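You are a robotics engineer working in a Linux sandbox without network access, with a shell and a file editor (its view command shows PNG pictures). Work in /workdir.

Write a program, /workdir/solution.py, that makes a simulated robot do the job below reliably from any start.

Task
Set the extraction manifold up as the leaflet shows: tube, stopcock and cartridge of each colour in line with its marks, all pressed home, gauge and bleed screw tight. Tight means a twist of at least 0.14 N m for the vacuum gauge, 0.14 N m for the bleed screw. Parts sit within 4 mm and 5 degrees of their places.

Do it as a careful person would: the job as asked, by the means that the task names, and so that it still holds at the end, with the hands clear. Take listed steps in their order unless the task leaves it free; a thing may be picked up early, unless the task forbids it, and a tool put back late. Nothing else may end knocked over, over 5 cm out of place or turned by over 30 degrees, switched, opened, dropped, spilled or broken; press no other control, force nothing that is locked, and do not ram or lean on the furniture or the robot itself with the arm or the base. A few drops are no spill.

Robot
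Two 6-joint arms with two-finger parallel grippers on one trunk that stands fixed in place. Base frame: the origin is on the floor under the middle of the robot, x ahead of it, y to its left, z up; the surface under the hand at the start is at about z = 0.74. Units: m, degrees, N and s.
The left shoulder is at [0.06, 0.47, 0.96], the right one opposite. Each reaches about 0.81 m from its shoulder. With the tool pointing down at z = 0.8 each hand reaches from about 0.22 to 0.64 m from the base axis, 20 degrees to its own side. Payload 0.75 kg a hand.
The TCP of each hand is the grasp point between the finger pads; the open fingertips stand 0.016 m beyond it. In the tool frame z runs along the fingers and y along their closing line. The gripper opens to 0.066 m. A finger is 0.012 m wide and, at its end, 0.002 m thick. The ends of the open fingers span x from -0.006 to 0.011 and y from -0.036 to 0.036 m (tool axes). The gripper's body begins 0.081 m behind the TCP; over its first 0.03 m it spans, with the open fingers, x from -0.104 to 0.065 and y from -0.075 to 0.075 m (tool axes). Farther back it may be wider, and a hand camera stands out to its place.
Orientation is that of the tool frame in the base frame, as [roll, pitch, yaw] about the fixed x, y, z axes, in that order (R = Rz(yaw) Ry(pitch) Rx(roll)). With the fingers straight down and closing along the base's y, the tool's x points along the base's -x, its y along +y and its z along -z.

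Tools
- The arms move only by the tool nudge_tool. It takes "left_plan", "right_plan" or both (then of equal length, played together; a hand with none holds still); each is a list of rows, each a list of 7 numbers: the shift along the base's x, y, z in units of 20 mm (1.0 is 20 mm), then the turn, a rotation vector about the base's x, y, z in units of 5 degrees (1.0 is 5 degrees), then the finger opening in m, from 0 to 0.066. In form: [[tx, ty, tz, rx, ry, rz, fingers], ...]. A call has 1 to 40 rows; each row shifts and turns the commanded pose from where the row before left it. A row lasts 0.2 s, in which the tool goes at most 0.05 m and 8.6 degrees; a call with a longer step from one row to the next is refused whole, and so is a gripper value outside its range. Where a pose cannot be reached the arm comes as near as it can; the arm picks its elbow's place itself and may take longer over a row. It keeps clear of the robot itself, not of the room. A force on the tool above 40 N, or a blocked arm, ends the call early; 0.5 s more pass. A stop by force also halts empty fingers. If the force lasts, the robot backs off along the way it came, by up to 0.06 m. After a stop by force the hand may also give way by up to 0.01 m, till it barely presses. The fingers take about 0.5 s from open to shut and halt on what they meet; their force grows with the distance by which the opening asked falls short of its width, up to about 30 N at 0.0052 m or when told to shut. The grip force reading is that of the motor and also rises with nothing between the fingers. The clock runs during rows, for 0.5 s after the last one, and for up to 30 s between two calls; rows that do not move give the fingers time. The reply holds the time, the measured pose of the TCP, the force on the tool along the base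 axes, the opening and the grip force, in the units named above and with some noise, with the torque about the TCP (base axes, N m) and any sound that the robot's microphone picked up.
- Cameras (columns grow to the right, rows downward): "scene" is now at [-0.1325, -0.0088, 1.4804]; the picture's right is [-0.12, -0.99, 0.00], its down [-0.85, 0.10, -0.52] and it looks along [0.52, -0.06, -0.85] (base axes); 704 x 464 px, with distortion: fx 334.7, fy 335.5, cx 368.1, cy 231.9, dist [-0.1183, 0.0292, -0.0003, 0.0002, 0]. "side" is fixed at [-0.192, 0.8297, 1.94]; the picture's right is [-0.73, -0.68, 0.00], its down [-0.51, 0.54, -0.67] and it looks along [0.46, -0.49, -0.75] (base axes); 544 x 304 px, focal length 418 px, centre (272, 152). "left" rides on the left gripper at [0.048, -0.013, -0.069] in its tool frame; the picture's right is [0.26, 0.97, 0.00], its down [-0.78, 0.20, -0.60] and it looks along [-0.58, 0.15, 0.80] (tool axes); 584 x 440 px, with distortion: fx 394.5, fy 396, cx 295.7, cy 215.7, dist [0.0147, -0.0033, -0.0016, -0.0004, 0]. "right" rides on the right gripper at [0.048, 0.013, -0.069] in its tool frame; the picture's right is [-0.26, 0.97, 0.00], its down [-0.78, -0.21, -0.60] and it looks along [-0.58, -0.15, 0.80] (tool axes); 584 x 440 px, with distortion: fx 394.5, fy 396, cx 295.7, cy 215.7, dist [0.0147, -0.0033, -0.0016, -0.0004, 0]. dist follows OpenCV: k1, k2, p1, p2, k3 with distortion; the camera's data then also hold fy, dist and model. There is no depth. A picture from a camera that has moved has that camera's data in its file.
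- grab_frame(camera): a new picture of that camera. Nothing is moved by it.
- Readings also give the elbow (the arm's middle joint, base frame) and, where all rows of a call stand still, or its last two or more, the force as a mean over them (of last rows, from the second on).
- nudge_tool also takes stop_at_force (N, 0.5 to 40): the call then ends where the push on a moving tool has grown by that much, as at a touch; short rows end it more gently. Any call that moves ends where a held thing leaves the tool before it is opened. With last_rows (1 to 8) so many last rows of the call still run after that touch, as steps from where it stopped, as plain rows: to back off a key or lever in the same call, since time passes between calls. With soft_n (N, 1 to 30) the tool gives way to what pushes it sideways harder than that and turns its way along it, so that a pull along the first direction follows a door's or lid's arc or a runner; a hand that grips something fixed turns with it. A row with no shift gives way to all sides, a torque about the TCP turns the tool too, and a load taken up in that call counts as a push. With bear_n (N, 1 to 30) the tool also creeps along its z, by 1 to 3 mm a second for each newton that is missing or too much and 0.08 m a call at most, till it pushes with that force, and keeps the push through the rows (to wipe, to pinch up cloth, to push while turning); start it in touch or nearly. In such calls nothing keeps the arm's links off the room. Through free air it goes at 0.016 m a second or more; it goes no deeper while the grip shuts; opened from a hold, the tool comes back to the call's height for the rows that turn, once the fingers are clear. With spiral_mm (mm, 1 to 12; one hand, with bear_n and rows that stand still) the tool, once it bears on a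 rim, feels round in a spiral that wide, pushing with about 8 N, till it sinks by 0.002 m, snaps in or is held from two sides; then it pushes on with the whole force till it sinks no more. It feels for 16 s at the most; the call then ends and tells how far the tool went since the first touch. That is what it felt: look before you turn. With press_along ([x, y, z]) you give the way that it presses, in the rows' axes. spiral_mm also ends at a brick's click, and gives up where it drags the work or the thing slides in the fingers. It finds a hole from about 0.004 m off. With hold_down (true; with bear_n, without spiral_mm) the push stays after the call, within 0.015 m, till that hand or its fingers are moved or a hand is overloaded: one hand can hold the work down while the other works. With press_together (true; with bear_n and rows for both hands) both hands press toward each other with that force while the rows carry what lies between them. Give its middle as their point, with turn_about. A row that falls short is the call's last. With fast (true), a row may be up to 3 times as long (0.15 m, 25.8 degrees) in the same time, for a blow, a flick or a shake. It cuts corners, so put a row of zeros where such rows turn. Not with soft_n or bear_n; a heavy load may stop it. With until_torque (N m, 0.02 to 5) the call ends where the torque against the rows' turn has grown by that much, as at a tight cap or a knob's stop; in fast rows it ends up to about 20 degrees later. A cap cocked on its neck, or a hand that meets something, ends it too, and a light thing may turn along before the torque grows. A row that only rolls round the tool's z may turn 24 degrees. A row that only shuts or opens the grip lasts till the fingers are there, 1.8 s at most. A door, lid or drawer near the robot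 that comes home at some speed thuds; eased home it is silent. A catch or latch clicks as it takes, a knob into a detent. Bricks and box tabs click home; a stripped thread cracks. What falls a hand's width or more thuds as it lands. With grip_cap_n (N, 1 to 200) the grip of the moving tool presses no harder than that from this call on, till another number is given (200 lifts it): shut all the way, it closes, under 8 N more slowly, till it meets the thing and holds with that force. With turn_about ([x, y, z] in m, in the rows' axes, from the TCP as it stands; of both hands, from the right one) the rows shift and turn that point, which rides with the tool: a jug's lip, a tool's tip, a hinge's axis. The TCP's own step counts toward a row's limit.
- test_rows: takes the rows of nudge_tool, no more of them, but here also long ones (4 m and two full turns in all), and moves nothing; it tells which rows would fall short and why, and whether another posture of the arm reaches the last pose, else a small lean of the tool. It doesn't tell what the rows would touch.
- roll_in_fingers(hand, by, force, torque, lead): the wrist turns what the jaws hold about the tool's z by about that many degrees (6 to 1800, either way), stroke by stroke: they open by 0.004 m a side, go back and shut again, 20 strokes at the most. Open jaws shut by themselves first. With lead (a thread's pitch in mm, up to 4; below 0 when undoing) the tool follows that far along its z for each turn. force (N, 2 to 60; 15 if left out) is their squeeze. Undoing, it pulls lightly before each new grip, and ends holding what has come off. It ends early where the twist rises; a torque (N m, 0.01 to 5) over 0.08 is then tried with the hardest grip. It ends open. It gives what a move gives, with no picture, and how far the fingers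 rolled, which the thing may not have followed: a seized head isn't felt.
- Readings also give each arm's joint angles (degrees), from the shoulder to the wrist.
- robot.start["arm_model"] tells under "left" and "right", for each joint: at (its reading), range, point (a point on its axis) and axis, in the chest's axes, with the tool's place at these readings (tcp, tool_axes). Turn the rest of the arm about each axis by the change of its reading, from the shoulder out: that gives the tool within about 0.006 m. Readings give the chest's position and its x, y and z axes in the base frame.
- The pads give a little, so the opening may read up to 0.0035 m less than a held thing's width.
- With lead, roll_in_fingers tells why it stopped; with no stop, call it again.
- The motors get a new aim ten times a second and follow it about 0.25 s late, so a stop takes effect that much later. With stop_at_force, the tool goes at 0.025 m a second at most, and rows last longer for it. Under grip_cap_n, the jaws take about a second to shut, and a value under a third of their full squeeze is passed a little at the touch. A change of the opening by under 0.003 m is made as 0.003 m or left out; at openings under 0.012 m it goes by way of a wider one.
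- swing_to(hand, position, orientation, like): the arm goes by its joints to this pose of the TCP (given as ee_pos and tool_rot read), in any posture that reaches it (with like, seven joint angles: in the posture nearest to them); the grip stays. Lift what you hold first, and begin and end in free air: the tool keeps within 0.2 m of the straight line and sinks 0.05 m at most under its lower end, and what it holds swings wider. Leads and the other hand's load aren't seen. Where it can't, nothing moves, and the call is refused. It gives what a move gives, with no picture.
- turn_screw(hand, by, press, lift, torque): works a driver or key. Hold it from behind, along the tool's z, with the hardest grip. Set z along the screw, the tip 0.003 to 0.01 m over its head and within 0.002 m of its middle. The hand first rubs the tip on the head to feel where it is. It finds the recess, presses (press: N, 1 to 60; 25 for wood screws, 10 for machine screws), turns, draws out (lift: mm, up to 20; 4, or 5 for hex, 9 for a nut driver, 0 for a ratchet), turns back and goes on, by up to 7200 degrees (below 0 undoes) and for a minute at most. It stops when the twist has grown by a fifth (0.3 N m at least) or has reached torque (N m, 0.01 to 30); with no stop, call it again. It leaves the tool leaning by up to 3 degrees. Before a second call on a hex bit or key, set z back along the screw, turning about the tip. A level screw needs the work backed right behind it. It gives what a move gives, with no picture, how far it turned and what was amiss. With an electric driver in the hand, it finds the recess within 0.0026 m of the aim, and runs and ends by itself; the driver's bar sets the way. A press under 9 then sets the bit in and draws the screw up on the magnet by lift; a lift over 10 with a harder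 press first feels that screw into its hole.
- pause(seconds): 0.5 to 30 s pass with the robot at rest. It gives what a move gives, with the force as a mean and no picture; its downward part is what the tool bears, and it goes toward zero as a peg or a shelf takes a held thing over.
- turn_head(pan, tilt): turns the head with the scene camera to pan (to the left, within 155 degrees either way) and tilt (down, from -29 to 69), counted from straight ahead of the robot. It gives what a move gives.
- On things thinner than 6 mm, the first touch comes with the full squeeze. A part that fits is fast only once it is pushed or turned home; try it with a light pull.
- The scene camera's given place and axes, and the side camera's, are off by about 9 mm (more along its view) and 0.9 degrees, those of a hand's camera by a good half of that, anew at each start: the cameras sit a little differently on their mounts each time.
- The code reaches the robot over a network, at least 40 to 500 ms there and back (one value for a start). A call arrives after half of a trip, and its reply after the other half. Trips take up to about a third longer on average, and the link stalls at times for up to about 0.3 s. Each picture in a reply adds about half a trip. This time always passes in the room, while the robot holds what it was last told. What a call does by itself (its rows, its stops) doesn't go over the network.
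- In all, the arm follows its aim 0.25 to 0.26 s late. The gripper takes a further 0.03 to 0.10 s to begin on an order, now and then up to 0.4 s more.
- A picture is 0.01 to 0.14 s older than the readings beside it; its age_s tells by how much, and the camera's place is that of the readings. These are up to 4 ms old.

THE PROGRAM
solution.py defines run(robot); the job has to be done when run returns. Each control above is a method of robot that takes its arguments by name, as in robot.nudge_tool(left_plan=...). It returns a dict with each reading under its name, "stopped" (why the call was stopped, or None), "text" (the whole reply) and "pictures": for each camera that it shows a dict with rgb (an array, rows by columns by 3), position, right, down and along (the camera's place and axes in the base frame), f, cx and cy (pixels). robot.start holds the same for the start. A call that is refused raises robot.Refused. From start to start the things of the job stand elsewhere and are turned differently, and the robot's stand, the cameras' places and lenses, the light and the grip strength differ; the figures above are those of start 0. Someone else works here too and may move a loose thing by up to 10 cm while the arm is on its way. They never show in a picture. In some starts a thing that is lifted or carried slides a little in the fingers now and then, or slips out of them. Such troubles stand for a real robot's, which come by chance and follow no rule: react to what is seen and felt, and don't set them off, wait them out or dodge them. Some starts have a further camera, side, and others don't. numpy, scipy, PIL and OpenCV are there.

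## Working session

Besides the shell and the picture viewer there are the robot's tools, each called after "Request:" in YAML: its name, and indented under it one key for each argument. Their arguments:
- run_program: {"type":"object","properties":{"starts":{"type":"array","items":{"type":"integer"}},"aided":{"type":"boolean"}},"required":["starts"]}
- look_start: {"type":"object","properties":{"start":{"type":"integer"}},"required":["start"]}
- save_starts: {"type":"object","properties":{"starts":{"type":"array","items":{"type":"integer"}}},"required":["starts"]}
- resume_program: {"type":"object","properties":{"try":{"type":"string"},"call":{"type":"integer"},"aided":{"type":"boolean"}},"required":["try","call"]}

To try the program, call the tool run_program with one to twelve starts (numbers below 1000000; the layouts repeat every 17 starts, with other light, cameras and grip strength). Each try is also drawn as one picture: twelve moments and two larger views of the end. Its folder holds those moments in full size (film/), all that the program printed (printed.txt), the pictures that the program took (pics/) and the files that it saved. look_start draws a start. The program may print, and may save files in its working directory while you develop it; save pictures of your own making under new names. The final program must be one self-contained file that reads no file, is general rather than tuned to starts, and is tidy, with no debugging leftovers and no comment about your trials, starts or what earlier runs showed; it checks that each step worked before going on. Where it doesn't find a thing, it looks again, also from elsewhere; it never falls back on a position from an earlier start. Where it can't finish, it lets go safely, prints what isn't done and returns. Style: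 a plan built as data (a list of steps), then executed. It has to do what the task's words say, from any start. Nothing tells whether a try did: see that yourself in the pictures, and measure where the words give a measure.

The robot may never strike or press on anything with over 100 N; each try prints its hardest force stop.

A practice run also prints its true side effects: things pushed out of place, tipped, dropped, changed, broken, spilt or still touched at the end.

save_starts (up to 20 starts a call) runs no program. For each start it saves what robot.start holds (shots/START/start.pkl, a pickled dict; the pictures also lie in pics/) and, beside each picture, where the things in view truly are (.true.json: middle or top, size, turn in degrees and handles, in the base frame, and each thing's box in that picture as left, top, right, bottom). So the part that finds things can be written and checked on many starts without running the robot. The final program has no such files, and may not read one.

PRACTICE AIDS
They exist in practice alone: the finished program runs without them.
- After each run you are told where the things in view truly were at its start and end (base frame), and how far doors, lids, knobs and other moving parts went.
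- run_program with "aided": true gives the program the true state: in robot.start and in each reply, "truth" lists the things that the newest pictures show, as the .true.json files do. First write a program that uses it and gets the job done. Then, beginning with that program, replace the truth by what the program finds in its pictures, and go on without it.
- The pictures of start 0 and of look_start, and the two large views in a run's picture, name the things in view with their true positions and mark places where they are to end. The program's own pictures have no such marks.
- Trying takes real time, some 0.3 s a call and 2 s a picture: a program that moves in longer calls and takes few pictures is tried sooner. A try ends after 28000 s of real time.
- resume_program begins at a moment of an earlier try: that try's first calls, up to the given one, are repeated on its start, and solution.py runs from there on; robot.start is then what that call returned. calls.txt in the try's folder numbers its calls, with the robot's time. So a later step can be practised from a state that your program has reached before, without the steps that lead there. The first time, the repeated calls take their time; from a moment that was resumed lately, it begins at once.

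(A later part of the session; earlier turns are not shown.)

```bash
cd /workdir/dev; cat p3_vision.py
```

```text
# ----------------------------------------------------------------------------------------------
# Pictures, and fitting models to them
# ----------------------------------------------------------------------------------------------

def tones(colours):
    """Brightness, green against red and blue against green, as logarithms."""
    logs = np.log(np.maximum(colours, 0) + 0.08)
    return np.stack([np.log(np.maximum(colours.mean(-1), 0) + 0.08),
                     logs[..., 1] - logs[..., 0], logs[..., 2] - logs[..., 1]], -1)


def hues(shades):
    """How far tones lie toward each of the five colours, as cosines, and how far they are from grey."""
    casts, pure = [t[..., 1:] - tones(np.array(LOOKS["white"][:3]))[1:] / 2
                   for t in (shades, tones(np.array([LOOKS[name][:3] for name in COLOURS])))]
    return unit(casts) @ unit(pure).T, np.linalg.norm(casts, axis=-1)


def bench_colour(pixels):
    """The commonest warm, bright colour among the pixels."""
    pixels = pixels.reshape(-1, 3)
    level = pixels.mean(1)
    pixels = pixels[(level > 0.55 * np.percentile(level, 90)) & (pixels.max(1) < 252)] + 1
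    casts = np.log(pixels[:, 1:] / pixels[:, :2])
    counts, reds, blues = np.histogram2d(*casts.T, bins=100, range=[(-0.6, 0.4)] * 2)
    counts = cv2.GaussianBlur(counts, (0, 0), 1.2)
    peaks = np.argwhere((counts == cv2.dilate(counts, np.ones((5, 5)))) & (counts > 0.25 * counts.max()))
    red, blue = peaks[np.argmin(peaks.sum(1))]
    near = np.hypot(casts[:, 0] - reds[red] - 0.005, casts[:, 1] - blues[blue] - 0.005) < 0.03
    return np.median(pixels[near], 0)


class Picture:
    """A picture with its lens and the camera's pose; colours are multiples of the bench's."""

    def __init__(self, data, frame=None, bench=None):
        axes = np.column_stack([data["right"], data["down"], data["along"]])
        self.frame = pose(data["position"], Rotation.from_matrix(axes).as_matrix()) if frame is None else frame
        self.focal = np.array([data["f"], data.get("fy", data["f"])])
        self.centre = np.array([data["cx"], data["cy"]])
        self.distortion = np.array(data.get("dist", np.zeros(5)), float)
        rgb = np.asarray(data["rgb"], np.float32)
        self.size = np.array(rgb.shape[1::-1])
        small = cv2.blur(rgb, (3, 3))[::3, ::3].reshape(-1, 3)
        self.bench = bench_colour(small) if bench is None else bench
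        ratios = small / self.bench
        bare = (np.abs(tones(ratios)[:, 1:]).max(1) < 0.035) & (ratios.mean(1) > 0.5)
        level = np.median(ratios[bare]) if bare.mean() > 0.04 else np.percentile(ratios.mean(1), 90) / 1.1
        self.colours = (rgb / (self.bench * level)).astype(np.float32)

    @property
    def eye(self):
        return self.frame[:3, 3]

    def project(self, points):
        """Pixels of points; those behind or far beside the camera land far outside the picture."""
        seen = (points - self.eye) @ self.frame[:3, :3]
        depth = np.maximum(seen[..., 2], 1e-6)
        x, y = np.clip(seen[..., 0] / depth, -9, 9), np.clip(seen[..., 1] / depth, -9, 9)
        k1, k2, p1, p2, k3 = self.distortion
        square = np.minimum(x * x + y * y, 2.5)
        radial = 1 + square * (k1 + square * (k2 + square * k3))
        bent = np.stack([x * radial + 2 * p1 * x * y + p2 * (square + 2 * x * x),
                         y * radial + 2 * p2 * x * y + p1 * (square + 2 * y * y)], -1)
        return bent * self.focal + self.centre - 0.5

    def rays(self, pixels):
        lens = np.array([[self.focal[0], 0, self.centre[0]], [0, self.focal[1], self.centre[1]], [0, 0, 1]])
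        flat = cv2.undistortPoints(np.asarray(pixels, float).reshape(-1, 1, 2) + 0.5, lens, self.distortion)
        return unit(np.column_stack([flat[:, 0], np.ones(len(flat))])) @ self.frame[:3, :3].T

    def shows(self, pixels, margin=0):
        return ((pixels > margin) & (pixels < self.size - 1 - margin)).all(-1)

    def sample(self, pixels, image=None):
        pixels = pixels.astype(np.float32)
        return cv2.remap(self.colours if image is None else image, pixels[..., 0], pixels[..., 1],
                         cv2.INTER_LINEAR, borderMode=cv2.BORDER_REPLICATE)


class Matches:
    """The edges of a model that should show in a picture, and where they are found in it."""

    def __init__(self, picture, model, frame, others, search):
        self.picture = picture
        points, tangents, trust, glass = model.edges(apply(inverse(frame), picture.eye))
        placed = apply(frame, points)
        pixels = picture.project(placed)
        along = picture.project(placed + tangents @ frame[:3, :3].T * MM) - pixels
        scale = np.linalg.norm(along, axis=1)
        stride = np.ceil(4.0 / (scale * EDGE_SPACING / MM + 1e-6)).clip(1, 99).astype(int)
        index = np.flatnonzero(picture.shows(pixels, 5) & (np.arange(len(points)) % stride == 0))
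        self.count = 0
        if len(index):
            index, sides = self._showing(index, placed, pixels, unit(along), glass, [(model, frame)] + others)
            self.count = len(index)
        self.index, self.points, self.trust = index, points[index], trust[index]
        self.normals = unit(along[index]) @ np.array([[0.0, 1.0], [-1.0, 0.0]])
        self.pixels = pixels[index]
        self.shifts = self.steps = np.zeros((0, 2 * search + 1))
        if self.count:
            self.shifts, self.steps = self._search(sides, glass[index], search)

    def _showing(self, index, placed, pixels, along, glass, scene):
        """Keeps the edge points that are in sight and have a clear, lone step of colour."""
        picture = self.picture
        away = placed[index] - picture.eye
        reach = np.linalg.norm(away, axis=1)
        index = index[trace(scene, picture.eye, away / reach[:, None], reach)[1] > 0.4]
        if not len(index):
            return index, None
        normals = along[index] @ np.array([[0.0, 1.0], [-1.0, 0.0]])
        probes = pixels[index, None] + np.array([-2.2, -0.5, 0.5, 2.2])[:, None] * normals[:, None]
        sides = tones(trace(scene, picture.eye, picture.rays(probes))).reshape(-1, 4, 3)
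        weights = np.array([1.0, 4.0, 3.0])
        step = np.linalg.norm((sides[:, 2] - sides[:, 1]) * weights, axis=1)
        clutter = sum(np.linalg.norm((sides[:, a] - sides[:, b]) * weights, axis=1) for a, b in ((0, 1), (2, 3)))
        keep = (step > np.where(glass[index], 0.08, 0.12)) & (clutter < 0.4 * step)
        return index[keep], sides[keep, 1:3]

    def _search(self, sides, glass, search):
        """The steps of colour along each normal: where they lie, and how like the expected one they are."""
        offsets = np.arange(-search - 4, search + 5)
        along = self.normals @ np.array([[0.0, 1.0], [-1.0, 0.0]])
        line = self.pixels[:, None] + offsets[:, None] * self.normals[:, None]
        spread = np.where(glass, 2.0, 1.0)[:, None, None] * along[:, None]
        profile = np.mean([self.picture.sample(line + k * spread) for k in (-1.5, -0.5, 0.5, 1.5)], 0)
        profile = cv2.sepFilter2D(profile, -1, np.array([0.25, 0.5, 0.25]), np.ones(1))
        shades, expected = tones(profile), sides[:, 1] - sides[:, 0]
        tint = cv2.sepFilter2D(shades[..., 1], -1, np.array([-1.0, -1.0, 0, 1.0, 1.0]), np.ones(1))
        strength = np.where(glass[:, None], (tint * np.sign(expected[:, 1:2]))[:, 1:-1],
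                            np.linalg.norm(profile[:, 2:] - profile[:, :-2], axis=2))[:, 2:-2]
        before, peak, after = strength[:, :-2], strength[:, 1:-1], strength[:, 2:]
        left, right = shades[:, 2:-6], shades[:, 6:-2]
        size = np.linalg.norm(expected[:, 1:], axis=1, keepdims=True)
        grain = 0.02 * (np.exp(-sides[..., 0].min(1, keepdims=True)) - 0.8)
        slack = np.column_stack([0.22 + 0.4 * np.abs(expected[:, 0]),
                                 0.02 + 0.4 * size + grain, 0.03 + 0.4 * size + grain])
        cost = (((right - left - 0.85 * expected[:, None]) / slack[:, None]) ** 2).sum(2)
        for seen, side in ((left, sides[:, 0]), (right, sides[:, 1])):
            vivid = np.linalg.norm(side[:, 1:], axis=1, keepdims=True)
            slack = np.array([0.6, 0.05, 0.07]) + np.array([0, 0.45, 0.45]) * (vivid + 0.3 * size + 2 * grain)
            cost += np.minimum((((seen - side[:, None]) / slack[:, None]) ** 2).sum(2), 5)
        faint = np.where(glass, 0.03, 0.05)[:, None]
        quality = np.exp(-cost / 6) * np.maximum(peak, 0) ** 2 / (peak ** 2 + faint ** 2)
        quality *= (peak >= before) & (peak > after)
        within = (0.5 * (after - before) / np.maximum(2 * peak - before - after, 1e-6)).clip(-0.5, 0.5)
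        return offsets[4:-4] + within, quality

    def predict(self, frame):
        """How many pixels each edge shifts along its normal if the model stands at frame."""
        return ((self.picture.project(apply(frame, self.points)) - self.pixels) * self.normals).sum(1)


class Fit:
    """The pose of a model that best explains the edges in a picture with other things in it.

    The pose may leave the guess by about slack = (mm along x, y, z, degrees about x, y, z), about the
    pivot and in the room's axes or in given ones of the model. Edges are searched for within fewer and
    fewer pixels.
    """

    def __init__(self, picture, model, others, guess, slack, pivot=(0, 0, 0), searches=(24, 8, 4), axes=None):
        self.guess, self.pivot = guess, np.asarray(pivot, float)
        axes = guess[:3, :3].T if axes is None else axes
        root = np.kron(np.eye(2), axes) / np.r_[np.array(slack[:3]) * MM, np.radians(slack[3:])]
        self.stiffness = root @ root.T
        self.change = np.zeros(6)
        for search in searches:
            self.matches = Matches(picture, model, self.frame, others, search)
            if search > 6 and self.matches.steps.any():
                self._vote(search)
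            for tolerance in np.geomspace(1.0 + search / 6, 0.7 + search / 16, 4):
                self._improve(tolerance)
        self._judge()

    def moved(self, change):
        rotation = turn(change[3:])
        return self.guess @ pose(self.pivot + change[:3] - rotation @ self.pivot, rotation)

    @property
    def frame(self):
        return self.moved(self.change)

    def _linearise(self):
        shifts = self.matches.predict(self.frame)
        moved = [self.matches.predict(self.moved(self.change + 1e-6 * axis)) for axis in np.eye(6)]
        return shifts, (np.column_stack(moved) - shifts[:, None]) / 1e-6

    def _nearest(self, shifts, tolerance):
        """For each edge, how far the likeliest step lies from it, and how good that step is."""
        errors = shifts[:, None] - self.matches.shifts
        best = np.argmax(self.matches.steps / (1 + (errors / (2 * tolerance)) ** 2), 1)[:, None]
        return np.take_along_axis(errors, best, 1)[:, 0], np.take_along_axis(self.matches.steps, best, 1)[:, 0]

    def _vote(self, search):
        """Draws poses from handfuls of steps and takes the one that the most telling edges agree with."""
        slopes, steps, trust = self._linearise()[1], self.matches.steps, self.matches.trust
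        spread = np.linalg.inv(slopes.T @ (slopes * trust[:, None]) / 4 + self.stiffness)
        say = np.sqrt(((slopes @ spread) * slopes).sum(1)) * trust
        chances = (steps ** 2 * say[:, None]).ravel()
        drawn = np.random.default_rng(0).choice(chances.size, (1500, 8), p=chances / chances.sum())
        chosen, shifts = slopes[drawn // steps.shape[1]], self.matches.shifts.ravel()[drawn][..., None]
        across = chosen.transpose(0, 2, 1) / 2
        changes = np.linalg.solve(across @ chosen + self.stiffness,
                                  across @ shifts - (self.stiffness @ self.change)[:, None])[..., 0]
        changes[0] = 0
        width = 0.8 + search / 16
        near = cv2.GaussianBlur(steps, (0, 0), width, sigmaY=0.01, borderType=cv2.BORDER_CONSTANT) * 2.5 * width
        near = np.pad(np.minimum(near, steps.max(1, keepdims=True)), ((0, 0), (1, 1)))
        columns = np.rint(changes @ slopes.T).astype(int).clip(-search - 1, search + 1) + search + 1
        strain = (((self.change + changes) @ self.stiffness) * (self.change + changes)).sum(1)
        self.change = self.change + changes[np.argmax(near[np.arange(len(say)), columns] @ say / say.sum() - 0.004 * strain)]

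    def _improve(self, tolerance):
        shifts, slopes = self._linearise()
        errors, quality = self._nearest(shifts, tolerance)
        weights = quality * self.matches.trust / (1 + (errors / tolerance) ** 2) ** 2 / (2 * tolerance) ** 2
        self.information = slopes.T @ (slopes * weights[:, None]) + self.stiffness
        self.change = self.change - np.linalg.solve(
            self.information, slopes.T @ (weights * errors) + self.stiffness @ self.change)

    def _judge(self):
        """support is the share of the expected edges that are where the model puts them, weakest the
        same for the direction with the least of it, and doubt how far the pivot may be off."""
        shifts, slopes = self._linearise()
        errors, quality = self._nearest(shifts, 1.0)
        trust = self.matches.trust
        agreed = trust * (np.abs(errors) < 1.5) * (quality > 0.12)
        expected, found = [slopes.T @ (slopes * share[:, None]) / 20 + self.stiffness for share in (trust, agreed)]
        self.support = agreed.sum() / (trust.sum() + 5)
        self.weakest = min(np.linalg.eigvals(np.linalg.solve(expected, found)).real.min(), self.support)
        self.doubt = np.sqrt(np.trace(np.linalg.inv(self.information)[:3, :3]))


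def miscoloured(picture, model, frame, others):
    """Whether most of a model's marks show another colour than their own."""
    marks = apply(frame, model.marks)
    marks = marks[picture.shows(picture.project(marks), 5)]
    if not len(marks):
        return False
    (seen, vivid), (due, in_sight) = [hues(tones(colours)) for colours in (
        picture.sample(picture.project(marks)[None], cv2.blur(picture.colours, (3, 3)))[0],
        trace([(model, frame)] + others, picture.eye, unit(marks - picture.eye)))]
    same = (seen.argmax(1) == due.argmax(1))[(vivid > 0.25) & (in_sight > 0.3)]
    return (~same).sum() > same.sum()


def ramp(values, start, end):
    return np.clip((values - start) / (end - start), 0, 1)


def kinds_in(picture):
    """For each kind of surface, how much each pixel looks like it (0 to 1)."""
    shades = tones(cv2.GaussianBlur(picture.colours, (0, 0), 0.7))
    level, green, blue = np.exp(shades[..., 0]) - 0.08, shades[..., 1], shades[..., 2]
    toward, cast = hues(shades)
    vivid = ramp(cast, 0.15, 0.45) * ramp(level, 0.16, 0.26)
    kinds = {name: vivid * ramp(toward[..., index], 0.72, 0.9) for index, name in enumerate(COLOURS)}
    kinds["vivid"] = np.max([kinds[name] for name in COLOURS], 0)
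    kinds["dark"] = ramp(level, 0.7, 0.5) * (1 - vivid)
    kinds["white"] = ramp(blue, 0.04, 0.09) * ramp(level, 0.75, 0.95) * (1 - vivid)
    kinds["tinted"] = ramp(green, 0.012, 0.04) * ramp(level, 0.6, 0.75) * ramp(blue - green, 0.04, 0.01) * (1 - vivid)
    kinds["bench"] = ramp(green, 0.04, 0.02) * ramp(blue, 0.08, 0.04) * ramp(level, 0.55, 0.7) * (1 - vivid)
    return {name: image.astype(np.float32) for name, image in kinds.items()}


def search_bench(picture, kinds, probes, centre, reach, yaws, cell, wanted=3, base=BENCH):
    """The likeliest poses, with scores, of a thing that stands within reach = (x, y) of the centre.

    Probes are (x, y, z in mm, kind of surface, weight) in the thing's own axes.
    """
    margin = int(np.ceil(max(np.hypot(p[0], p[1]) for p in probes) * MM / cell)) + 1
    counts = [int(r / cell) for r in reach]
    xs, ys = [c + np.arange(-n - margin, n + margin + 1) * cell for c, n in zip(centre, counts)]
    grid = np.stack(np.meshgrid(xs, ys, indexing="ij"), -1)
    layers = {}
    for height in {p[2] for p in probes}:
        pixels = picture.project(np.dstack([grid, np.full(grid.shape[:2], base + height * MM)]))
        for kind in {p[3] for p in probes if p[2] == height}:
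            layers[height, kind] = picture.sample(pixels, kinds[kind]) * picture.shows(pixels)
    scores = np.zeros((len(yaws), 2 * counts[0] + 1, 2 * counts[1] + 1), np.float32)
    offsets = np.array([p[:3] for p in probes]) * MM
    for score, yaw in zip(scores, yaws):
        for (i, j, _), probe in zip(np.rint(apply(planar(0, 0, yaw), offsets) / cell).astype(int) + margin, probes):
            score += probe[4] * layers[probe[2], probe[3]][i:i + score.shape[0], j:j + score.shape[1]]
    scores /= sum(p[4] for p in probes if p[4] > 0)
    best = scores.max(0)
    found = []
    for _ in range(wanted):
        i, j = np.unravel_index(best.argmax(), best.shape)
        found.append((best[i, j], planar(xs[i + margin], ys[j + margin], yaws[scores[:, i, j].argmax()], base)))
        cv2.circle(best, (int(j), int(i)), int(0.025 / cell), -9, -1)
    return found


def fingers(opening):
    """Both fingers in the tool's axes."""
    solids = []
    for side in (1, -1):
        inner = opening / MM / 2 - 0.1
        tip = [(x, side * (inner + y), 16) for x in (-1.5, 8.5) for y in (0, 1.7)]
        knee = [(x, side * (inner + y), -29) for x in (-17.6, 17.6) for y in (4.45, 21.3)]
        root = [(x, side * (inner + y), z) for x, z in ((-19, -29), (19, -27), (30, -37), (30, -60), (-28, -60))
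                for y in (4, 26)]
        solids += [Hull(tip + knee, "finger"), Hull(root, "finger", 0)]
    return Model(solids)
```

```bash
cd /workdir/dev; cat p4_things.py p5_arm.py
```

```text
# ----------------------------------------------------------------------------------------------
# The things on the bench (sizes in mm; each has its origin under its middle)
# ----------------------------------------------------------------------------------------------

Part = namedtuple("Part", "kind colour")
GAUGE, BLEED = Part("gauge", "black"), Part("bleed screw", "brass")
PORT_PITCH, RACK_PITCH = 34, 37
THREAD_X, THREAD_START, THREAD_END = 116, 48.5, 42.3
SEATS = {"tube": 4, "gauge": THREAD_START, "bleed screw": THREAD_START, "stopcock": 42, "cartridge": 70}
BANDS = {"tube": 62, "cartridge": 59, "stopcock": 17}
TANK_FLOOR, TANK_RIM, LID_LEGS, LID_TOP, CARRIER_TOP = 6, 95, 28, 50, 51
STACKING = {"tank": 0.0, "carrier": TANK_FLOOR * MM, "lid": (TANK_RIM - LID_LEGS) * MM}


def seat_at(x, z, yaw=0):
    return planar(x * MM, 0, yaw, z * MM)


def seat_of(part, seat):
    """The inverse of seat_at; only a stopcock has a direction."""
    return seat[0, 3] / MM, seat[2, 3] / MM, yaw_of(seat) * (part.kind == "stopcock")


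def seat_for(part):
    """Where a part belongs, on the carrier or on the lid."""
    x = (COLOURS.index(part.colour) - 2) * PORT_PITCH if part.kind in BANDS else THREAD_X * (1 - 2 * (part == GAUGE))
    return seat_at(x, SEATS[part.kind])


def part_solids(part, x=0, z=0, yaw=0):
    """The solids of a small part whose lowest point is at x, z. What stands high on the lid is no guide
    to the lid's pose."""
    def ring(diameter, bottom, top, look, trust=1.0):
        return Cylinder(x, 0, diameter, z + bottom, z + top, look, trust * (z <= SEATS["stopcock"]))

    if part.kind == "tube":
        return [ring(15, 2, 8, "clear", 0), ring(16, 8, 50, "clear", 0.5), ring(16, 50, 73.5, part.colour),
                ring(16, 73.5, 75, "clear", 0.2)]
    if part.kind == "cartridge":
        return [ring(4, 0, 10, "clear", 0.3), ring(16, 12, 46, "clear", 0.5), ring(16, 46, 72, part.colour),
                ring(20, 72.5, 74, "clear", 0.2)]
    if part.kind == "stopcock":
        handle = [box(2.8, (-14.6, -10.7), (10.4, 25.5), part.colour), box(6, (-10.7, 0), (15, 21), part.colour, 0)]
        return [ring(4, 0, 8, "white", 0.3), ring(12, 8, 26, part.colour), ring(12, 26, 36, "white"),
                *[Hull(apply(seat_at(x, z, yaw), s.corners) / MM, s.look, s.trust) for s in handle]]
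    stem = [ring(8, 0, 8, "brass", 0), ring(13, 8, 17, "brass", 0)]
    if part.kind == "gauge":
        return stem + [ring(40, 17, 34, "black"), ring(37.5, 34, 35, "black"), ring(35.8, 35, 35, "white")]
    return stem + [ring(25.6, 17, 28.3, "brass"), ring(24.6, 28.3, 29, "brass")]


class Thing:
    """Something that stands on the bench, with the small parts that it holds."""

    def __init__(self, name, size, solids, probes, walls=None):
        self.name, self.size, self.solids, self.own_probes = name, size, solids, probes
        self.walls = walls
        self.holds = {}
        self.frame = None
        self.stack = [self]
        self._models = {}

    @property
    def is_rack(self):
        return self.name.endswith("rack")

    @property
    def bulk(self):
        """What a hand must keep clear of."""
        return self.walls or self.model

    def outline(self, margin=0.0):
        """The corners of its footprint, in its own axes."""
        half = np.array(self.size[:2]) * MM / 2 + margin
        return np.array([(x * half[0], y * half[1], 0) for x, y in ((1, 1), (-1, 1), (-1, -1), (1, -1))])

    @property
    def model(self):
        key = frozenset(self.holds.items())
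        if key not in self._models:
            parts = [solid for part, seat in self.holds.items() for solid in part_solids(part, *seat)]
            self._models[key] = Model(self.solids + parts)
        return self._models[key]

    @property
    def probes(self):
        """Points of the thing, with the kind of surface that shows there."""
        marks = {kind: (height, "vivid") for kind, height in BANDS.items()}
        marks.update({"gauge": (35, "white"), "bleed screw": (27, "yellow")})
        return self.own_probes + [(x, 0, z + marks[part.kind][0], marks[part.kind][1], 2)
                                  for part, (x, z, *_) in self.holds.items()]

    def move_to(self, frame):
        """Shifts and turns it on the map, with all that it stands on or that stands on it."""
        change = frame @ inverse(self.frame)
        for thing in self.stack:
            x, y, _ = apply(change, thing.frame[:3, 3])
            thing.frame = planar(x, y, yaw_of(change), thing.frame[2, 3]) @ pose(rotation=thing.frame[:3, :3])

    def carry(self, thing):
        thing.stack = self.stack
        self.stack.append(thing)

    @contextmanager
    def lacking(self, part):
        """Leaves one part out for a while."""
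        holds, self.holds = self.holds, {other: seat for other, seat in self.holds.items() if other != part}
        try:
            yield
        finally:
            self.holds = holds

    def seat(self, part):
        return seat_at(*self.holds[part])


def grid(xs, ys, zs, kind, weight=1.0):
    return [(x, y, z, kind, weight) for x in xs for y in ys for z in zs]


def make_tank():
    """Each glass surface tints what lies behind it, so the tank is made of thin sheets."""
    def sheet(level):
        return level - 0.05, level

    solids = [box(279.4, 77.4, (-2, TANK_RIM), "glass edges"), box(268.4, 66, (7, TANK_RIM), "glass edges"),
              box(268.4, 66, sheet(7), "glass", 0)]
    for side in (1, -1):
        for x, y, bottom in ((139.7, 38.7, -2), (134.2, 33, 7)):
            solids += [box(2 * x, sheet(side * y), (bottom, TANK_RIM), "glass", 0),
                       box(sheet(side * x), 2 * y, (bottom, TANK_RIM), "glass", 0)]
        solids += [box(279.4, (side * 33, side * 38.7), sheet(TANK_RIM), "glass", 0),
                   box((side * 134.2, side * 139.7), 66, sheet(TANK_RIM), "glass", 0)]
    probes = grid((-132, -90, -45, 0, 45, 90, 132), (-33, 33), (8, 48, 87), "tinted")
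    walls = [box(280, (side * 33, side * 39), (0, TANK_RIM), "glass", 0) for side in (1, -1)]
    walls += [box((side * 134, side * 140), 78, (0, TANK_RIM), "glass", 0) for side in (1, -1)]
    return Thing("tank", (280, 78, TANK_RIM), solids, probes, Model(walls))


def make_carrier():
    solids = [box(265, 62.5, (0, 3), "white"), box(244, 38, (45, CARRIER_TOP), "white"),
              box(172, 30, (3, 17), "grey", 0)]
    solids += [Cylinder(side * 108, 0, 14, 3, 84, "white") for side in (1, -1)]
    probes = grid((-112, -88, -51, -17, 17, 51, 88, 112), (-13, 0, 13), (CARRIER_TOP,), "white", 0.4)
    probes += grid((-125, 125), (-24, 24), (4,), "white", 0.5)
    for index, colour in enumerate(COLOURS):
        x = (index - 2) * PORT_PITCH
        solids += [Cylinder(x, 0, 17.5, CARRIER_TOP, CARRIER_TOP, "grey", 0.4),
                   box((x - 9, x + 9), (-19.1, -11.5), (45, CARRIER_TOP + 0.1), colour)]
        probes += [(x, -15, CARRIER_TOP, colour, 2), (x, 0, CARRIER_TOP, "dark", 0.6)]
    return Thing("carrier", (265, 62, 84), solids, probes)


def make_lid():
    solids = [box(280, 78, (30, 38), "white"), box(279, 77, (LID_LEGS, 30), "black", 0),
              box(265, 26, (38, LID_TOP), "white"), box((132, 152), 6, (41, 47), "brass", 0)]
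    solids += [Cylinder(x, y, 8, 1, LID_LEGS, "black", 0.5) for x in (-129, 129) for y in (-28, 28)]
    solids += [Cylinder(x, 0, 11, LID_TOP, LID_TOP, "grey", 0.5) for x in (-THREAD_X, THREAD_X)]
    probes = grid((-130, -95, 95, 130), (-30, 30), (38,), "white") + grid((-51, -17, 17, 51), (0, 30), (44,), "white")
    for index, colour in enumerate(COLOURS):
        x = (index - 2) * PORT_PITCH
        solids += [Cylinder(x, -26, 16.8, 38, 38, colour), Cylinder(x, 0, 4.3, LID_TOP - 1.3, LID_TOP - 1.3, "dark", 2, 3)]
        probes.append((x, -26, 38, colour, 3))
    return Thing("lid", (304, 78, LID_TOP), solids, probes)


def make_leaflet():
    """A board that leans back from the front edge of its footprint."""
    board = Hull([(x, y, z) for x in (-212, 212) for y, z in ((-80, 0), (80, 257), (80, 0))], "white", 0)
    probes = []
    for share in (0.04, 0.3, 0.6, 0.96):
        y, z = 160 * share - 80, round(257 * share)
        probes += grid((-200, -140, -70, 0, 70, 140, 200), (y,), (z,), "white")
        probes += grid((-226, 226), (y,), (z,), "white", -1)
    probes += grid((-200, -100, 0, 100, 200), (-92,), (0,), "white", -1)
    probes += grid((-200, -100, 0, 100, 200), (88,), (272,), "white", -1)
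    return Thing("leaflet", (424, 160, 257), [board], probes)


def make_stray(part):
    """A small part on its own; its one probe is the middle of its colour."""
    stray = Thing(f"{part.colour} {part.kind}", (40, 40, 75), [], [(0, 0, {**BANDS, "gauge": 26, "bleed screw": 20}[part.kind], part.colour, 1)])
    stray.holds = {part: (0, 0)}
    return stray


# For each kind of rack: its length, width and height, and how high above the bench its parts stand.
RACKS = {"tube": (190, 44, 30, 4), "cartridge": (190, 44, 34, 4), "stopcock": (190, 48, 16, 8),
         "screw": (130, 56, 18, 10)}


def make_rack(kind, colours=COLOURS):
    length, width, height, foot = RACKS[kind]
    xs, ys = np.linspace(-1, 1, 6) * (length / 2 - 6), (6 - width / 2, width / 2 - 6)
    probes = grid(xs, ys, (3, height), "dark", 0.5)
    probes += grid((-length / 2 - 12, length / 2 + 12), (0,), (height // 2,), "dark", -1)
    rack = Thing(kind + " rack", (length, width, height), [box(length, width, (0, height), "dark")], probes)
    if kind == "screw":
        rack.holds = {BLEED: (-33, foot), GAUGE: (33, foot)}
    else:
        rack.holds = {Part(kind, colour): ((index - 2) * RACK_PITCH, foot) for index, colour in enumerate(colours)}
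    return rack
# ----------------------------------------------------------------------------------------------
# The arms
# ----------------------------------------------------------------------------------------------

WIDEST = 0.066
# Its weight lets each joint sag below its command, and friction leaves it some play about that.
SAG = np.radians([0.0, -0.9, -0.5, 0.0, 0.1, 0.0])
PLAY = np.radians([0.14, 1.2, 0.25, 0.17, 0.3, 0.15])
SAG_DOUBT = np.radians([0.08, 0.4, 0.3, 0.3, 0.3, 0.1])
STIFFNESS = np.degrees([3.3, 3.3, 4.9, 2.0, 2.0, 2.0])
# How much the end of a move scatters, and how far off the command may be after a call led by force.
SCATTER = np.r_[[0.7 * MM] * 3, np.radians([0.14] * 3)]
AIM_DOUBT = np.r_[[8 * MM] * 3, np.radians([1.0] * 3)]


def spin(axis, angle):
    return turn(np.eye(3)[axis] * angle)


def heading_of(tool):
    return np.degrees(np.arctan2(-tool[0, 1], tool[1, 1]))


class Linkage:
    """The geometry of an arm: waist, shoulder, elbow and a spherical wrist. Its limits leave a margin, and
    keep the wrist from flipping over."""

    def __init__(self, start, side):
        model = start["arm_model"][side]
        points = np.array(model["point"])
        self.shoulder = np.array(start["chest position"]) + points[1]
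        self.upper, self.fore, self.hand = np.linalg.norm(
            np.diff([points[1], points[3], points[5], model["tcp"]], axis=0), axis=1)
        self.crank = np.arccos((points[3] - points[1])[2] / self.upper) * np.sign(
            np.cross(UP, points[3] - points[1]) @ model["axis"][1]) - np.radians(model["at"][1])
        self.limits = np.radians(np.delete(model["range"], 2, 0) + np.array([8, -8]))
        self.limits[3], self.limits[4, 0] = np.radians((-120, 120)), np.radians(10)

    def tool(self, joints):
        waist = spin(2, joints[0])
        upper, fore = waist @ spin(1, joints[1] + self.crank), waist @ spin(1, joints[1] + joints[2])
        rotation = fore @ spin(2, joints[3]) @ spin(1, joints[4]) @ spin(2, joints[5])
        return pose(self.shoulder + self.upper * upper[:, 2] + self.fore * fore[:, 2] + self.hand * rotation[:, 2],
                    rotation)

    def stretch(self, tools):
        """The wrist's distance from the shoulder, as a share of the most there can be."""
        wrists = tools[..., :3, 3] - self.hand * tools[..., :3, 2]
        return np.linalg.norm(wrists - self.shoulder, axis=-1) / (self.upper + self.fore)

    def excess(self, joints):
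        """How far each joint is beyond its limits."""
        return joints - np.clip(joints, *self.limits.T)

    def joints(self, tool):
        x, y, z = tool[:3, 3] - self.hand * tool[:3, 2] - self.shoulder
        distance = min(np.sqrt(x * x + y * y + z * z), 0.998 * (self.upper + self.fore))
        slope = np.arctan2(np.hypot(x, y), z)
        upper = slope - np.arccos((distance ** 2 + self.upper ** 2 - self.fore ** 2) / (2 * distance * self.upper))
        fore = slope + np.arccos((distance ** 2 + self.fore ** 2 - self.upper ** 2) / (2 * distance * self.fore))
        waist = np.arctan2(y, x)
        wrist = (spin(2, waist) @ spin(1, fore)).T @ tool[:3, :3]
        return np.array([waist, upper - self.crank, fore - upper + self.crank, np.arctan2(wrist[1, 2], wrist[0, 2]),
                         np.arccos(np.clip(wrist[2, 2], -1, 1)), np.arctan2(wrist[2, 1], -wrist[2, 0])])

    def jacobian(self, joints):
        base = self.tool(joints)
        moved = [self.tool(joints + 1e-5 * axis) for axis in np.eye(6)]
        return np.array([np.r_[m[:3, 3] - base[:3, 3], turn_vector(m[:3, :3] @ base[:3, :3].T)] for m in moved]).T / 1e-5

    def route(self, start, end):
        """Poses from start to end: on a straight line if the joints allow it, and else by the joints."""
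        line = self.between(start, end, 20 * MM)
        joints = np.array([self.joints(tool) for tool in [start] + line])
        if np.abs(self.excess(joints)).max() < np.radians(2) and np.abs(np.diff(joints, axis=0)).max() < np.radians(20):
            return [start] + line
        count = int(np.abs(joints[-1] - joints[0]).max() / np.radians(4)) + 2
        return [self.tool(between) for between in np.linspace(joints[0], joints[-1], count)]

    def between(self, start, end, step):
        """Poses from start to end, turning the way round that the wrist allows."""
        rolled = self.joints(end) - self.joints(start)
        swing = np.degrees(rolled[0] - rolled[5])
        swing = np.radians(swing + wrap(heading_of(end) - heading_of(start) - swing))
        rest = turn_vector(spin(2, -swing) @ end[:3, :3] @ start[:3, :3].T)
        shift = end[:3, 3] - start[:3, 3]
        count = int(max(np.linalg.norm(shift), 0.27 * np.hypot(swing, np.linalg.norm(rest))) / step) + 1
        return [pose(start[:3, 3] + t * shift, spin(2, t * swing) @ turn(t * rest) @ start[:3, :3])
                for t in np.arange(1, count + 1) / count]


class Arm:
    """Moves one arm to poses. Its joints stand off their readings by offsets, and its shoulder off its
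    given place by a shift. A Kalman filter follows the sag and the play of the joints, and the error in
    what it takes the standing command to be."""

    def __init__(self, robot, side):
        self.robot, self.side = robot, side
        self.linkage = Linkage(robot.start, side)
        self.offsets, self.shift, self.snapped = np.zeros(6), np.zeros(3), False
        self.drags = []
        self.note(robot.start)
        self.opening, self.sag, self.play = WIDEST, SAG, PLAY
        self.doubt = np.diag(np.r_[SAG_DOUBT, 0.3 * PLAY, np.zeros(6)] ** 2)
        self.forget_aim()

    def note(self, reply):
        rotation = Rotation.from_euler("xyz", reply[self.side + "_tool_rot"], degrees=True).as_matrix()
        self.joints = self.linkage.joints(pose(reply[self.side + "_ee_pos"] + self.shift, rotation)) + self.offsets
        self.tool = self.linkage.tool(self.joints)
        self.width, self.reply = reply[self.side + "_grip_width"], reply
        self.listen(reply)
        return reply

    def listen(self, reply):
        self.snapped = self.snapped or "snap" in reply.get("text", "")

    def correct(self, offsets, shift):
        self.sag = self.sag - (offsets - self.offsets)
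        self.linkage.shoulder = self.linkage.shoulder + shift - self.shift
        self.aim = pose(shift - self.shift) @ self.aim
        self.offsets, self.shift = offsets, shift
        self.note(self.reply)

    def forget_aim(self):
        """For when the robot has moved its command by itself."""
        self.aim = self.linkage.tool(self.joints + self.sag)
        self.doubt[12:], self.doubt[:, 12:] = 0, 0
        self.doubt[12:, 12:] = np.diag(AIM_DOUBT ** 2)

    def send(self, aims, **options):
        """Commands one pose after the other; returns why the robot stopped, if it did."""
        rows = []
        for aim in aims:
            shift, swing = aim[:3, 3] - self.aim[:3, 3], turn_vector(aim[:3, :3] @ self.aim[:3, :3].T)
            parts = int(max(np.linalg.norm(shift) / 0.048, np.degrees(np.linalg.norm(swing)) / 8.3)) + 1
            rows += [[*map(float, np.r_[shift / 0.02, np.degrees(swing) / 5] / parts), self.opening]] * parts
            self.aim = aim
        for first in range(0, len(rows), 40):
            reply = self.note(self.robot.nudge_tool(**{self.side + "_plan": rows[first:first + 40]}, **options))
            if reply["stopped"] or "out of reach" in reply["text"]:
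                self.forget_aim()
                return reply["stopped"] or "out of reach"
        return None

    def glide(self, *targets, step=25 * MM, free=True, **options):
        """Goes through the targets on straight lines. In free air the miss at the end is learnt from."""
        path = [self.tool]
        for target in targets:
            path += self.linkage.between(path[-1], target, step)
        began, last, way, aims = self.joints, self.joints, np.zeros(6), []
        for joints in map(self.linkage.joints, path[1:]):
            moving = np.abs(joints - last) > np.radians(0.06)
            way = np.where(moving, np.sign(joints - last), way)
            if not aims:
                aims.append(self.linkage.tool(last + self.sag + 0.8 * way * self.play))
            last = np.where(moving, joints, last)
            aims.append(self.linkage.tool(last + self.sag + way * self.play))
        stopped = self.send(aims + aims[-1:], **options)
        change = min(np.abs(self.joints - began).max() / np.radians(40), 1)
        self.doubt[:12, :12] += np.diag(np.r_[SAG_DOUBT, 0.2 * PLAY] ** 2) * (change ** 2 + 0.003)
        self.drags += [self.support] * free
        if free and not stopped and not self.resting:
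            moved = self.joints - began
            self._learn(np.where(way, way, np.sign(moved) * (np.abs(moved) > np.radians(0.2))))
        return stopped

    @property
    def support(self):
        return self.reply[self.side + "_contact_force"][2]

    @property
    def resting(self):
        """Whether more than the friction of its joints holds the hand up."""
        return self.support > 5 + max(5, np.percentile(self.drags, 80))

    def _learn(self, way):
        """A joint that has just moved stands at one end of its play."""
        known, to_joints = way != 0, np.linalg.inv(self.linkage.jacobian(self.joints))
        slopes = np.hstack([np.eye(6), np.diag(way), -to_joints])[known]
        surprise = (self.linkage.joints(self.aim) - self.joints - self.sag - way * self.play)[known]
        noise = (to_joints * SCATTER ** 2) @ to_joints.T + np.eye(6) * np.radians(0.07) ** 2
        gain = self.doubt @ slopes.T @ np.linalg.inv(slopes @ self.doubt @ slopes.T + noise[np.ix_(known, known)])
        sag, play, shift, swing = np.split(gain @ surprise, [6, 12, 15])
        self.doubt = self.doubt - gain @ slopes @ self.doubt
        self.sag, self.play = self.sag + sag, np.clip(self.play + play, 0.2 * PLAY, 3 * PLAY)
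        self.aim = pose(self.aim[:3, 3] + shift, turn(swing) @ self.aim[:3, :3])

    def miss(self, target, point=(0, 0, 0)):
        """How far a point of the tool is from where the target puts it; height counts half, and a
        degree as a millimetre."""
        swing = np.degrees(np.linalg.norm(turn_vector(target[:3, :3] @ self.tool[:3, :3].T)))
        return max(np.linalg.norm((apply(target, point) - apply(self.tool, point)) * (1, 1, 0.5)), swing * MM)

    def go(self, *targets, within=2 * MM, step=25 * MM, point=(0, 0, 0)):
        """Glides through the targets and corrects until the last one is met."""
        for attempt in range(6):
            if attempt and (self.resting or self.miss(targets[-1], point) < within):
                break
            stopped = self.glide(*(targets[-1:] if attempt else targets), step=step)
            if stopped:
                raise Trouble(f"the {self.side} arm was stopped: {stopped}")

    def grip(self, opening, **options):
        self.opening = float(np.clip(opening, 0, WIDEST))
        self.send([self.aim], **options)

    def flex(self, force):
        """How far the joints give when the tool pushes straight down with a force."""
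        return -force * self.linkage.jacobian(self.joints)[2] / STIFFNESS

    def push(self, tool, force):
        """Moves a little way to a pose and leans down there with a force, the shoulder leading."""
        joints = self.linkage.joints(tool)
        way = np.sign(joints - self.joints) * (np.abs(joints - self.joints) > np.radians(0.1))
        way[1] = 1
        return self.send([self.linkage.tool(joints + self.sag + way * self.play + self.flex(share * force))
                          for share in (0, 0, 0.35, 0.7, 1, 1)])

    def ease(self):
        self.send([self.linkage.tool(self.joints + self.sag - 0.3 * self.play * np.eye(6)[1])] * 2)

    def roll(self, angles, force=0.0, **options):
        """Rolls the wrist clockwise through the angles; returns whether it was stopped, and the twist it feels."""
        joints = self.linkage.joints(self.aim) + self.flex(force)
        stopped = self.send([self.linkage.tool(joints + np.eye(6)[5] * np.radians(a)) for a in angles], **options)
        return stopped, -np.dot(self.reply[self.side + "_torque"], self.tool[:3, 2])
```

```bash
cd /workdir/dev; cat p6_bench.py p8_racks.py
```

```text
# ----------------------------------------------------------------------------------------------
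# The map of the bench
# ----------------------------------------------------------------------------------------------

MAP_CENTRE, MAP_REACH, MAP_CELL = np.array([0.5, 0.0]), np.array([0.4, 0.75]), 5 * MM


def silhouette(picture, thing, grow):
    """The pixels that a thing may cover."""
    pixels = picture.project(apply(thing.frame, thing.model.corners)).clip(-2000, 2000)
    mask = np.zeros(picture.colours.shape[:2], np.uint8)
    cv2.fillConvexPoly(mask, cv2.convexHull(np.rint(pixels).astype(np.int32)), 1)
    return cv2.dilate(mask, np.ones((2 * grow + 1, 2 * grow + 1))) > 0


class Bench:
    """Where the things stand, and on which cells of the map there is ground for them."""

    def __init__(self, robot):
        self.robot = robot
        self.tank, self.carrier, self.lid, self.leaflet = make_tank(), make_carrier(), make_lid(), make_leaflet()
        self.racks, self.ground = [], None
        self.stray, self.last_seen = None, None

    @property
    def things(self):
        """All that is not in a hand."""
        things = [self.tank, self.carrier, self.lid, *self.racks, self.leaflet]
        return [t for t in things + [self.stray] * bool(self.stray and self.stray.holds) if t.frame is not None]

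    def lose(self, thing, part, place):
        """Takes a thing, or else a part of it, off the map: it lies anyhow, near the place."""
        if part:
            thing.holds.pop(part, None)
            thing = make_stray(part)
        thing.frame, self.stray, self.last_seen = None, thing, place

    def take_in(self, frame):
        """Puts the stray on the map. It stays a stray if it is a small part that is not in a hole of its own,
        or if it lies on its side."""
        stray, sunk = self.stray, BENCH - lowest(self.stray.model, frame)
        stray.frame, self.last_seen = lift(sunk * (sunk > (-5 if stray.holds else -9) * MM)) @ frame, frame[:3, 3]
        if stray.holds:
            for thing, seat in self.holes():
                off = inverse(thing.frame @ seat) @ frame
                if np.linalg.norm(off[:3, 3]) < 8 * MM and lean_of(off) < 10:
                    part, = stray.holds
                    thing.holds[part], self.stray = seat_of(part, seat @ planar(0, 0, yaw_of(off))), None
            return
        self.stray = stray if lean_of(frame) > 55 else None
        if lean_of(frame) < 3 and frame[2, 3] < BENCH + 0.012:
            inside = stray is self.carrier and np.linalg.norm((frame - self.tank.frame)[:2, 3]) < 0.02
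            stray.frame = planar(*frame[:2, 3], yaw_of(frame), BENCH + inside * STACKING["carrier"])
            if inside:
                self.tank.frame = planar(*frame[:2, 3], yaw_of(frame), BENCH)
                self.tank.carry(stray)

    def gaps(self, points, most):
        """How far each point is from the bench and from the things on it, up to some distance."""
        gaps = np.minimum(points[:, 2] - BENCH, most)
        for thing in self.things:
            local, corners = apply(inverse(thing.frame), points), thing.bulk.corners
            near = ((local > corners.min(0) - most) & (local < corners.max(0) + most)).all(1)
            if near.any():
                gaps[near] = np.minimum(gaps[near], thing.bulk.gap(local[near]))
        return gaps

    def slots(self):
        """The free places for the stray part in its rack."""
        part, = self.stray.holds
        kind = "screw" if part in (GAUGE, BLEED) else part.kind
        rack = next(rack for rack in self.racks if rack.name.startswith(kind))
        seats = make_rack(kind).holds
        return [(rack, seat_at(*seat)) for other, seat in seats.items()
                if all(abs(held[0] - seat[0]) > 1 for held in rack.holds.values()) and (kind != "screw" or other == part)]

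    def holes(self):
        """The places in which the stray part is as good as put away."""
        part, = self.stray.holds
        return self.slots() + [(self.carrier, seat_for(part))] * (part.kind == "tube")

    def well_inside(self, places):
        """Whether places are on the bench and some way from its edge."""
        cells = np.rint((places[..., :2] - MAP_CENTRE + MAP_REACH) / MAP_CELL).astype(int).clip(0, np.array(self.ground.shape) - 1)
        return cv2.erode(self.ground, np.ones((5, 5)), borderValue=0)[cells[..., 0], cells[..., 1]] > 0

    def picture(self):
        return Picture(self.robot.grab_frame(camera="scene")["pictures"]["scene"])

    def survey(self):
        """Finds all things in the scene camera's picture; returns those that it doesn't find."""
        picture, self.racks = self.picture(), [make_rack(kind) for kind in RACKS]
        kinds = kinds_in(picture)
        bare, missing = kinds["bench"].copy(), []
        for group in ([self.lid], [self.tank], [self.carrier], list(self.racks), [self.leaflet]):
            while group:
                (score, frame), thing = max(((self._search(picture, kinds, t), t) for t in group), key=lambda f: f[0][0])
                group.remove(thing)
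                thing.frame = frame
                if score < 0.3:
                    missing.append(thing)
                elif thing is not self.leaflet:
                    bare[silhouette(picture, thing, 3)] = 1
                    for image in kinds.values():
                        image[silhouette(picture, thing, 0)] = 0
        xs, ys = [np.arange(c - r, c + r, MAP_CELL) for c, r in zip(MAP_CENTRE, MAP_REACH)]
        pixels = picture.project(np.stack(np.meshgrid(xs, ys, [BENCH], indexing="ij"), -1)[:, :, 0])
        ground = ((picture.sample(pixels, bare) > 0.5) & picture.shows(pixels)).astype(np.uint8)
        self.ground = cv2.erode(cv2.medianBlur(ground, 3), np.ones((5, 5)))
        return missing

    def locate(self, thing):
        """Looks round the place of a thing with the scene camera, and follows it on the map if it has moved."""
        picture = self.picture()
        kinds = kinds_in(picture)
        for other in self.things:
            if other not in thing.stack + [self.leaflet, self.tank]:
                for image in kinds.values():
                    image[silhouette(picture, other, 0)] = 0
        score, frame = search_bench(picture, kinds, thing.probes, thing.frame[:2, 3], (0.14, 0.14),
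                                    yaw_of(thing.frame) + np.arange(-40, 41, 2), 3 * MM, 1, thing.frame[2, 3])[0]
        log('LOCATE', thing.name, score, fmt(frame))  #D
        if score > 0.3 and np.linalg.norm(apply(frame, thing.outline()) - apply(thing.frame, thing.outline()), axis=1).max() > 0.025:
            thing.move_to(frame)

    def _search(self, picture, kinds, thing):
        if thing is self.leaflet:
            return search_bench(picture, kinds, thing.probes, (0.8, 0), (0.2, 0.4), np.arange(-120, -59, 3), 6 * MM, 1)[0]
        yaws = np.arange(0, 360, 4) if thing in (self.lid, self.carrier) else np.arange(-180, 0, 4)
        score, frame = search_bench(picture, kinds, thing.probes, (0.48, 0), (0.3, 0.58), yaws, 4 * MM, 1)[0]
        return search_bench(picture, kinds, thing.probes, frame[:2, 3], (0.01, 0.01),
                            yaw_of(frame) + np.arange(-5, 6), 1.5 * MM, 1)[0]
# ----------------------------------------------------------------------------------------------
# The survey: what the racks hold, and how far the arms are off their readings
# ----------------------------------------------------------------------------------------------

ARM_DOUBT = np.r_[np.radians([0.8, 0.3, 0.3, 3.0, 2.0, 2.5]), np.array([4, 4, 3]) * MM]
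# How far the scene camera's map may be off as a whole, and each thing on it (x, y, yaw).
MAP_DOUBT, PLACE_DOUBT = np.array([14 * MM, 12 * MM, 0.7]), np.array([7 * MM, 7 * MM, 2.5])
# From where a rack is looked at, one try after the other: swing, tilt, distance, and how far it is searched for.
RACK_VIEWS = ((0, 25, 0.25, 0.03), (0, 20, 0.27, 0.04), (20, 15, 0.27, 0.04), (-20, 30, 0.25, 0.06))
Sighting = namedtuple("Sighting", "hand readings thing in_tool")


def shown(picture, kinds, frame, points, kind):
    """For each row of points of a thing (mm), how much of it looks like a kind of surface."""
    pixels = picture.project(apply(frame, np.array(points) * MM))
    return (picture.sample(pixels, kinds[kind]) * picture.shows(pixels)).mean(1)


def read_rack(picture, kinds, others, kind, rough, reach):
    """Takes the rack for one of this kind; returns how well that holds, the rack and its fit."""
    rack = make_rack(kind)
    frame = search_bench(picture, kinds, rack.probes, rough[:2, 3], (reach, reach),
                         yaw_of(rough) + np.arange(-10, 11, 2), 2 * MM, 1)[0][1]
    slots, certainty = (np.arange(5) - 2) * RACK_PITCH, 1.0
    for _ in range(2):
        if kind != "screw":
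            band = [[(x + dx, 0, RACKS[kind][3] + BANDS[kind] + dz) for dx in (-3, 0, 3) for dz in (-5, -2, 2, 5)]
                    for x in slots]
            evidence = np.array([shown(picture, kinds, frame, band, colour) for colour in COLOURS]).T
            order = linear_sum_assignment(-evidence)[1]
            rack, certainty = make_rack(kind, [COLOURS[k] for k in order]), evidence[range(5), order].min()
        fit = Fit(picture, rack.model, others, frame, **ROUGH_LOOK)
        frame = fit.frame
    if kind == "stopcock":
        handles = [[(x, -13, z) for z in (20, 23, 26)] for x in slots]
        certainty = min(certainty, shown(picture, kinds, frame, handles, "vivid").mean())
    return sound(fit) * (certainty > 0.3) * fit.support, rack, fit


class Survey:
    """Finds the errors of both arms and the places of things that best fit all sightings of those things."""

    def __init__(self, bench, hands):
        self.bench, self.hands, self.sightings, self.kinds = bench, hands, [], set(RACKS)
        self.rough = {thing: thing.frame for thing in bench.things}

    def read(self, hand, rack):
        """Learns from close by what a rack holds."""
        place, middle = rack.frame[:3, 3], UP * 0.6 * rack.model.corners[:, 2].max()
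        facing = hand.bearing(place) + wrap(2 * (yaw_of(rack.frame) + 90 - hand.bearing(place))) / 2
        guesses = [(kind, angle) for kind in self.kinds for angle in (0, 180)[:1 + (kind in ("stopcock", "screw"))]]
        for swing, tilt, distance, reach in RACK_VIEWS:
            hand.travel(hand.view(place + middle, facing + swing, tilt, distance), within=10 * MM)
            picture = hand.picture()
            kinds, others = kinds_in(picture), hand.scene(rack.model)
            (score, read, fit), kind, angle = max(
                ((read_rack(picture, kinds, others, kind, rack.frame @ planar(0, 0, angle), reach), kind, angle)
                 for kind, angle in guesses), key=lambda found: (found[0][0], found[0][2].support))
            log('READ', rack.name, kind, '%.2f' % score, fmt(inverse(rack.frame @ planar(0, 0, angle)) @ fit.frame))  #D
            if score > 0.72:
                self.kinds.remove(kind)
                read.frame, self.rough[read] = rack.frame @ planar(0, 0, angle), self.rough.pop(rack) @ planar(0, 0, angle)
                self.bench.racks[self.bench.racks.index(rack)] = read
                return self.record(hand, read, fit.frame)
            place = fit.frame[:3, 3] if fit.support > 0.6 else rack.frame[:3, 3]
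        raise Trouble(f"the {rack.name} cannot be made out")

    def record(self, hand, thing, seen):
        if np.linalg.norm((seen - thing.frame)[:2, 3]) > (35 if self.sightings else 60) * MM:
            self.sightings = [sighting for sighting in self.sightings if sighting.thing is not thing]
            self.rough[thing] = planar(*seen[:2, 3], yaw_of(seen), BENCH) @ inverse(thing.frame) @ self.rough[thing]
        self.sightings.append(Sighting(hand, hand.joints - hand.offsets, thing, inverse(hand.tool) @ seen))
        best = least_squares(self._misfit, np.zeros(21 + 3 * len(self.rough)), loss="soft_l1", f_scale=3)
        errors, frames = self._unpack(best.x)
        for other, error in errors.items():
            other.correct(error[:6], error[6:])
        for other, frame in frames.items():
            other.frame = frame
        log('CAL', hand.side, thing.name, np.degrees(hand.offsets).round(2), (hand.shift * 1e3).round(1), 'map', best.x[18:21].round(1), 'own', best.x[21:].reshape(-1, 3)[list(frames).index(thing)].round(1), 'res', best.fun[-6:].round(1), 'rms %.2f' % best.fun[len(best.x):].std())  #D

    def _unpack(self, unknowns):
        whole, changes = planar(*unknowns[18:21] * MAP_DOUBT), unknowns[21:].reshape(-1, 3) * PLACE_DOUBT
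        return (dict(zip(self.hands, unknowns[:18].reshape(2, 9) * ARM_DOUBT)),
                {thing: whole @ frame @ planar(*change) for (thing, frame), change in zip(self.rough.items(), changes)})

    def _misfit(self, unknowns):
        errors, frames = self._unpack(unknowns)
        misfits = [unknowns]
        for hand, readings, thing, in_tool in self.sightings:
            tool = pose(errors[hand][6:] - hand.shift) @ hand.linkage.tool(readings + errors[hand][:6])
            off = inverse(frames[thing]) @ tool @ in_tool
            misfits += [off[:3, 3] / MM, 3 * np.degrees(turn_vector(off[:3, :3]))]
        return np.concatenate(misfits)

    def circle(self, hand, thing):
        """Sights one thing from several sides."""
        for swing, tilt in ((-80, 20), (-35, 0), (35, 35), (80, 15)):
            place = thing.frame[:3, 3] + UP * 0.04
            view = hand.view(place, hand.bearing(place) + swing, tilt, 0.24)
            if np.isfinite(hand.strain(view)) and hand.clearance([view], hand_points(WIDEST)) > 0.04:
                hand.travel(view, within=15 * MM)
                fit = hand.find(hand.picture(), thing, manner=ROUGH_LOOK)
                if fit and fit.support > 0.6:
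                    self.record(hand, thing, fit.frame)
```

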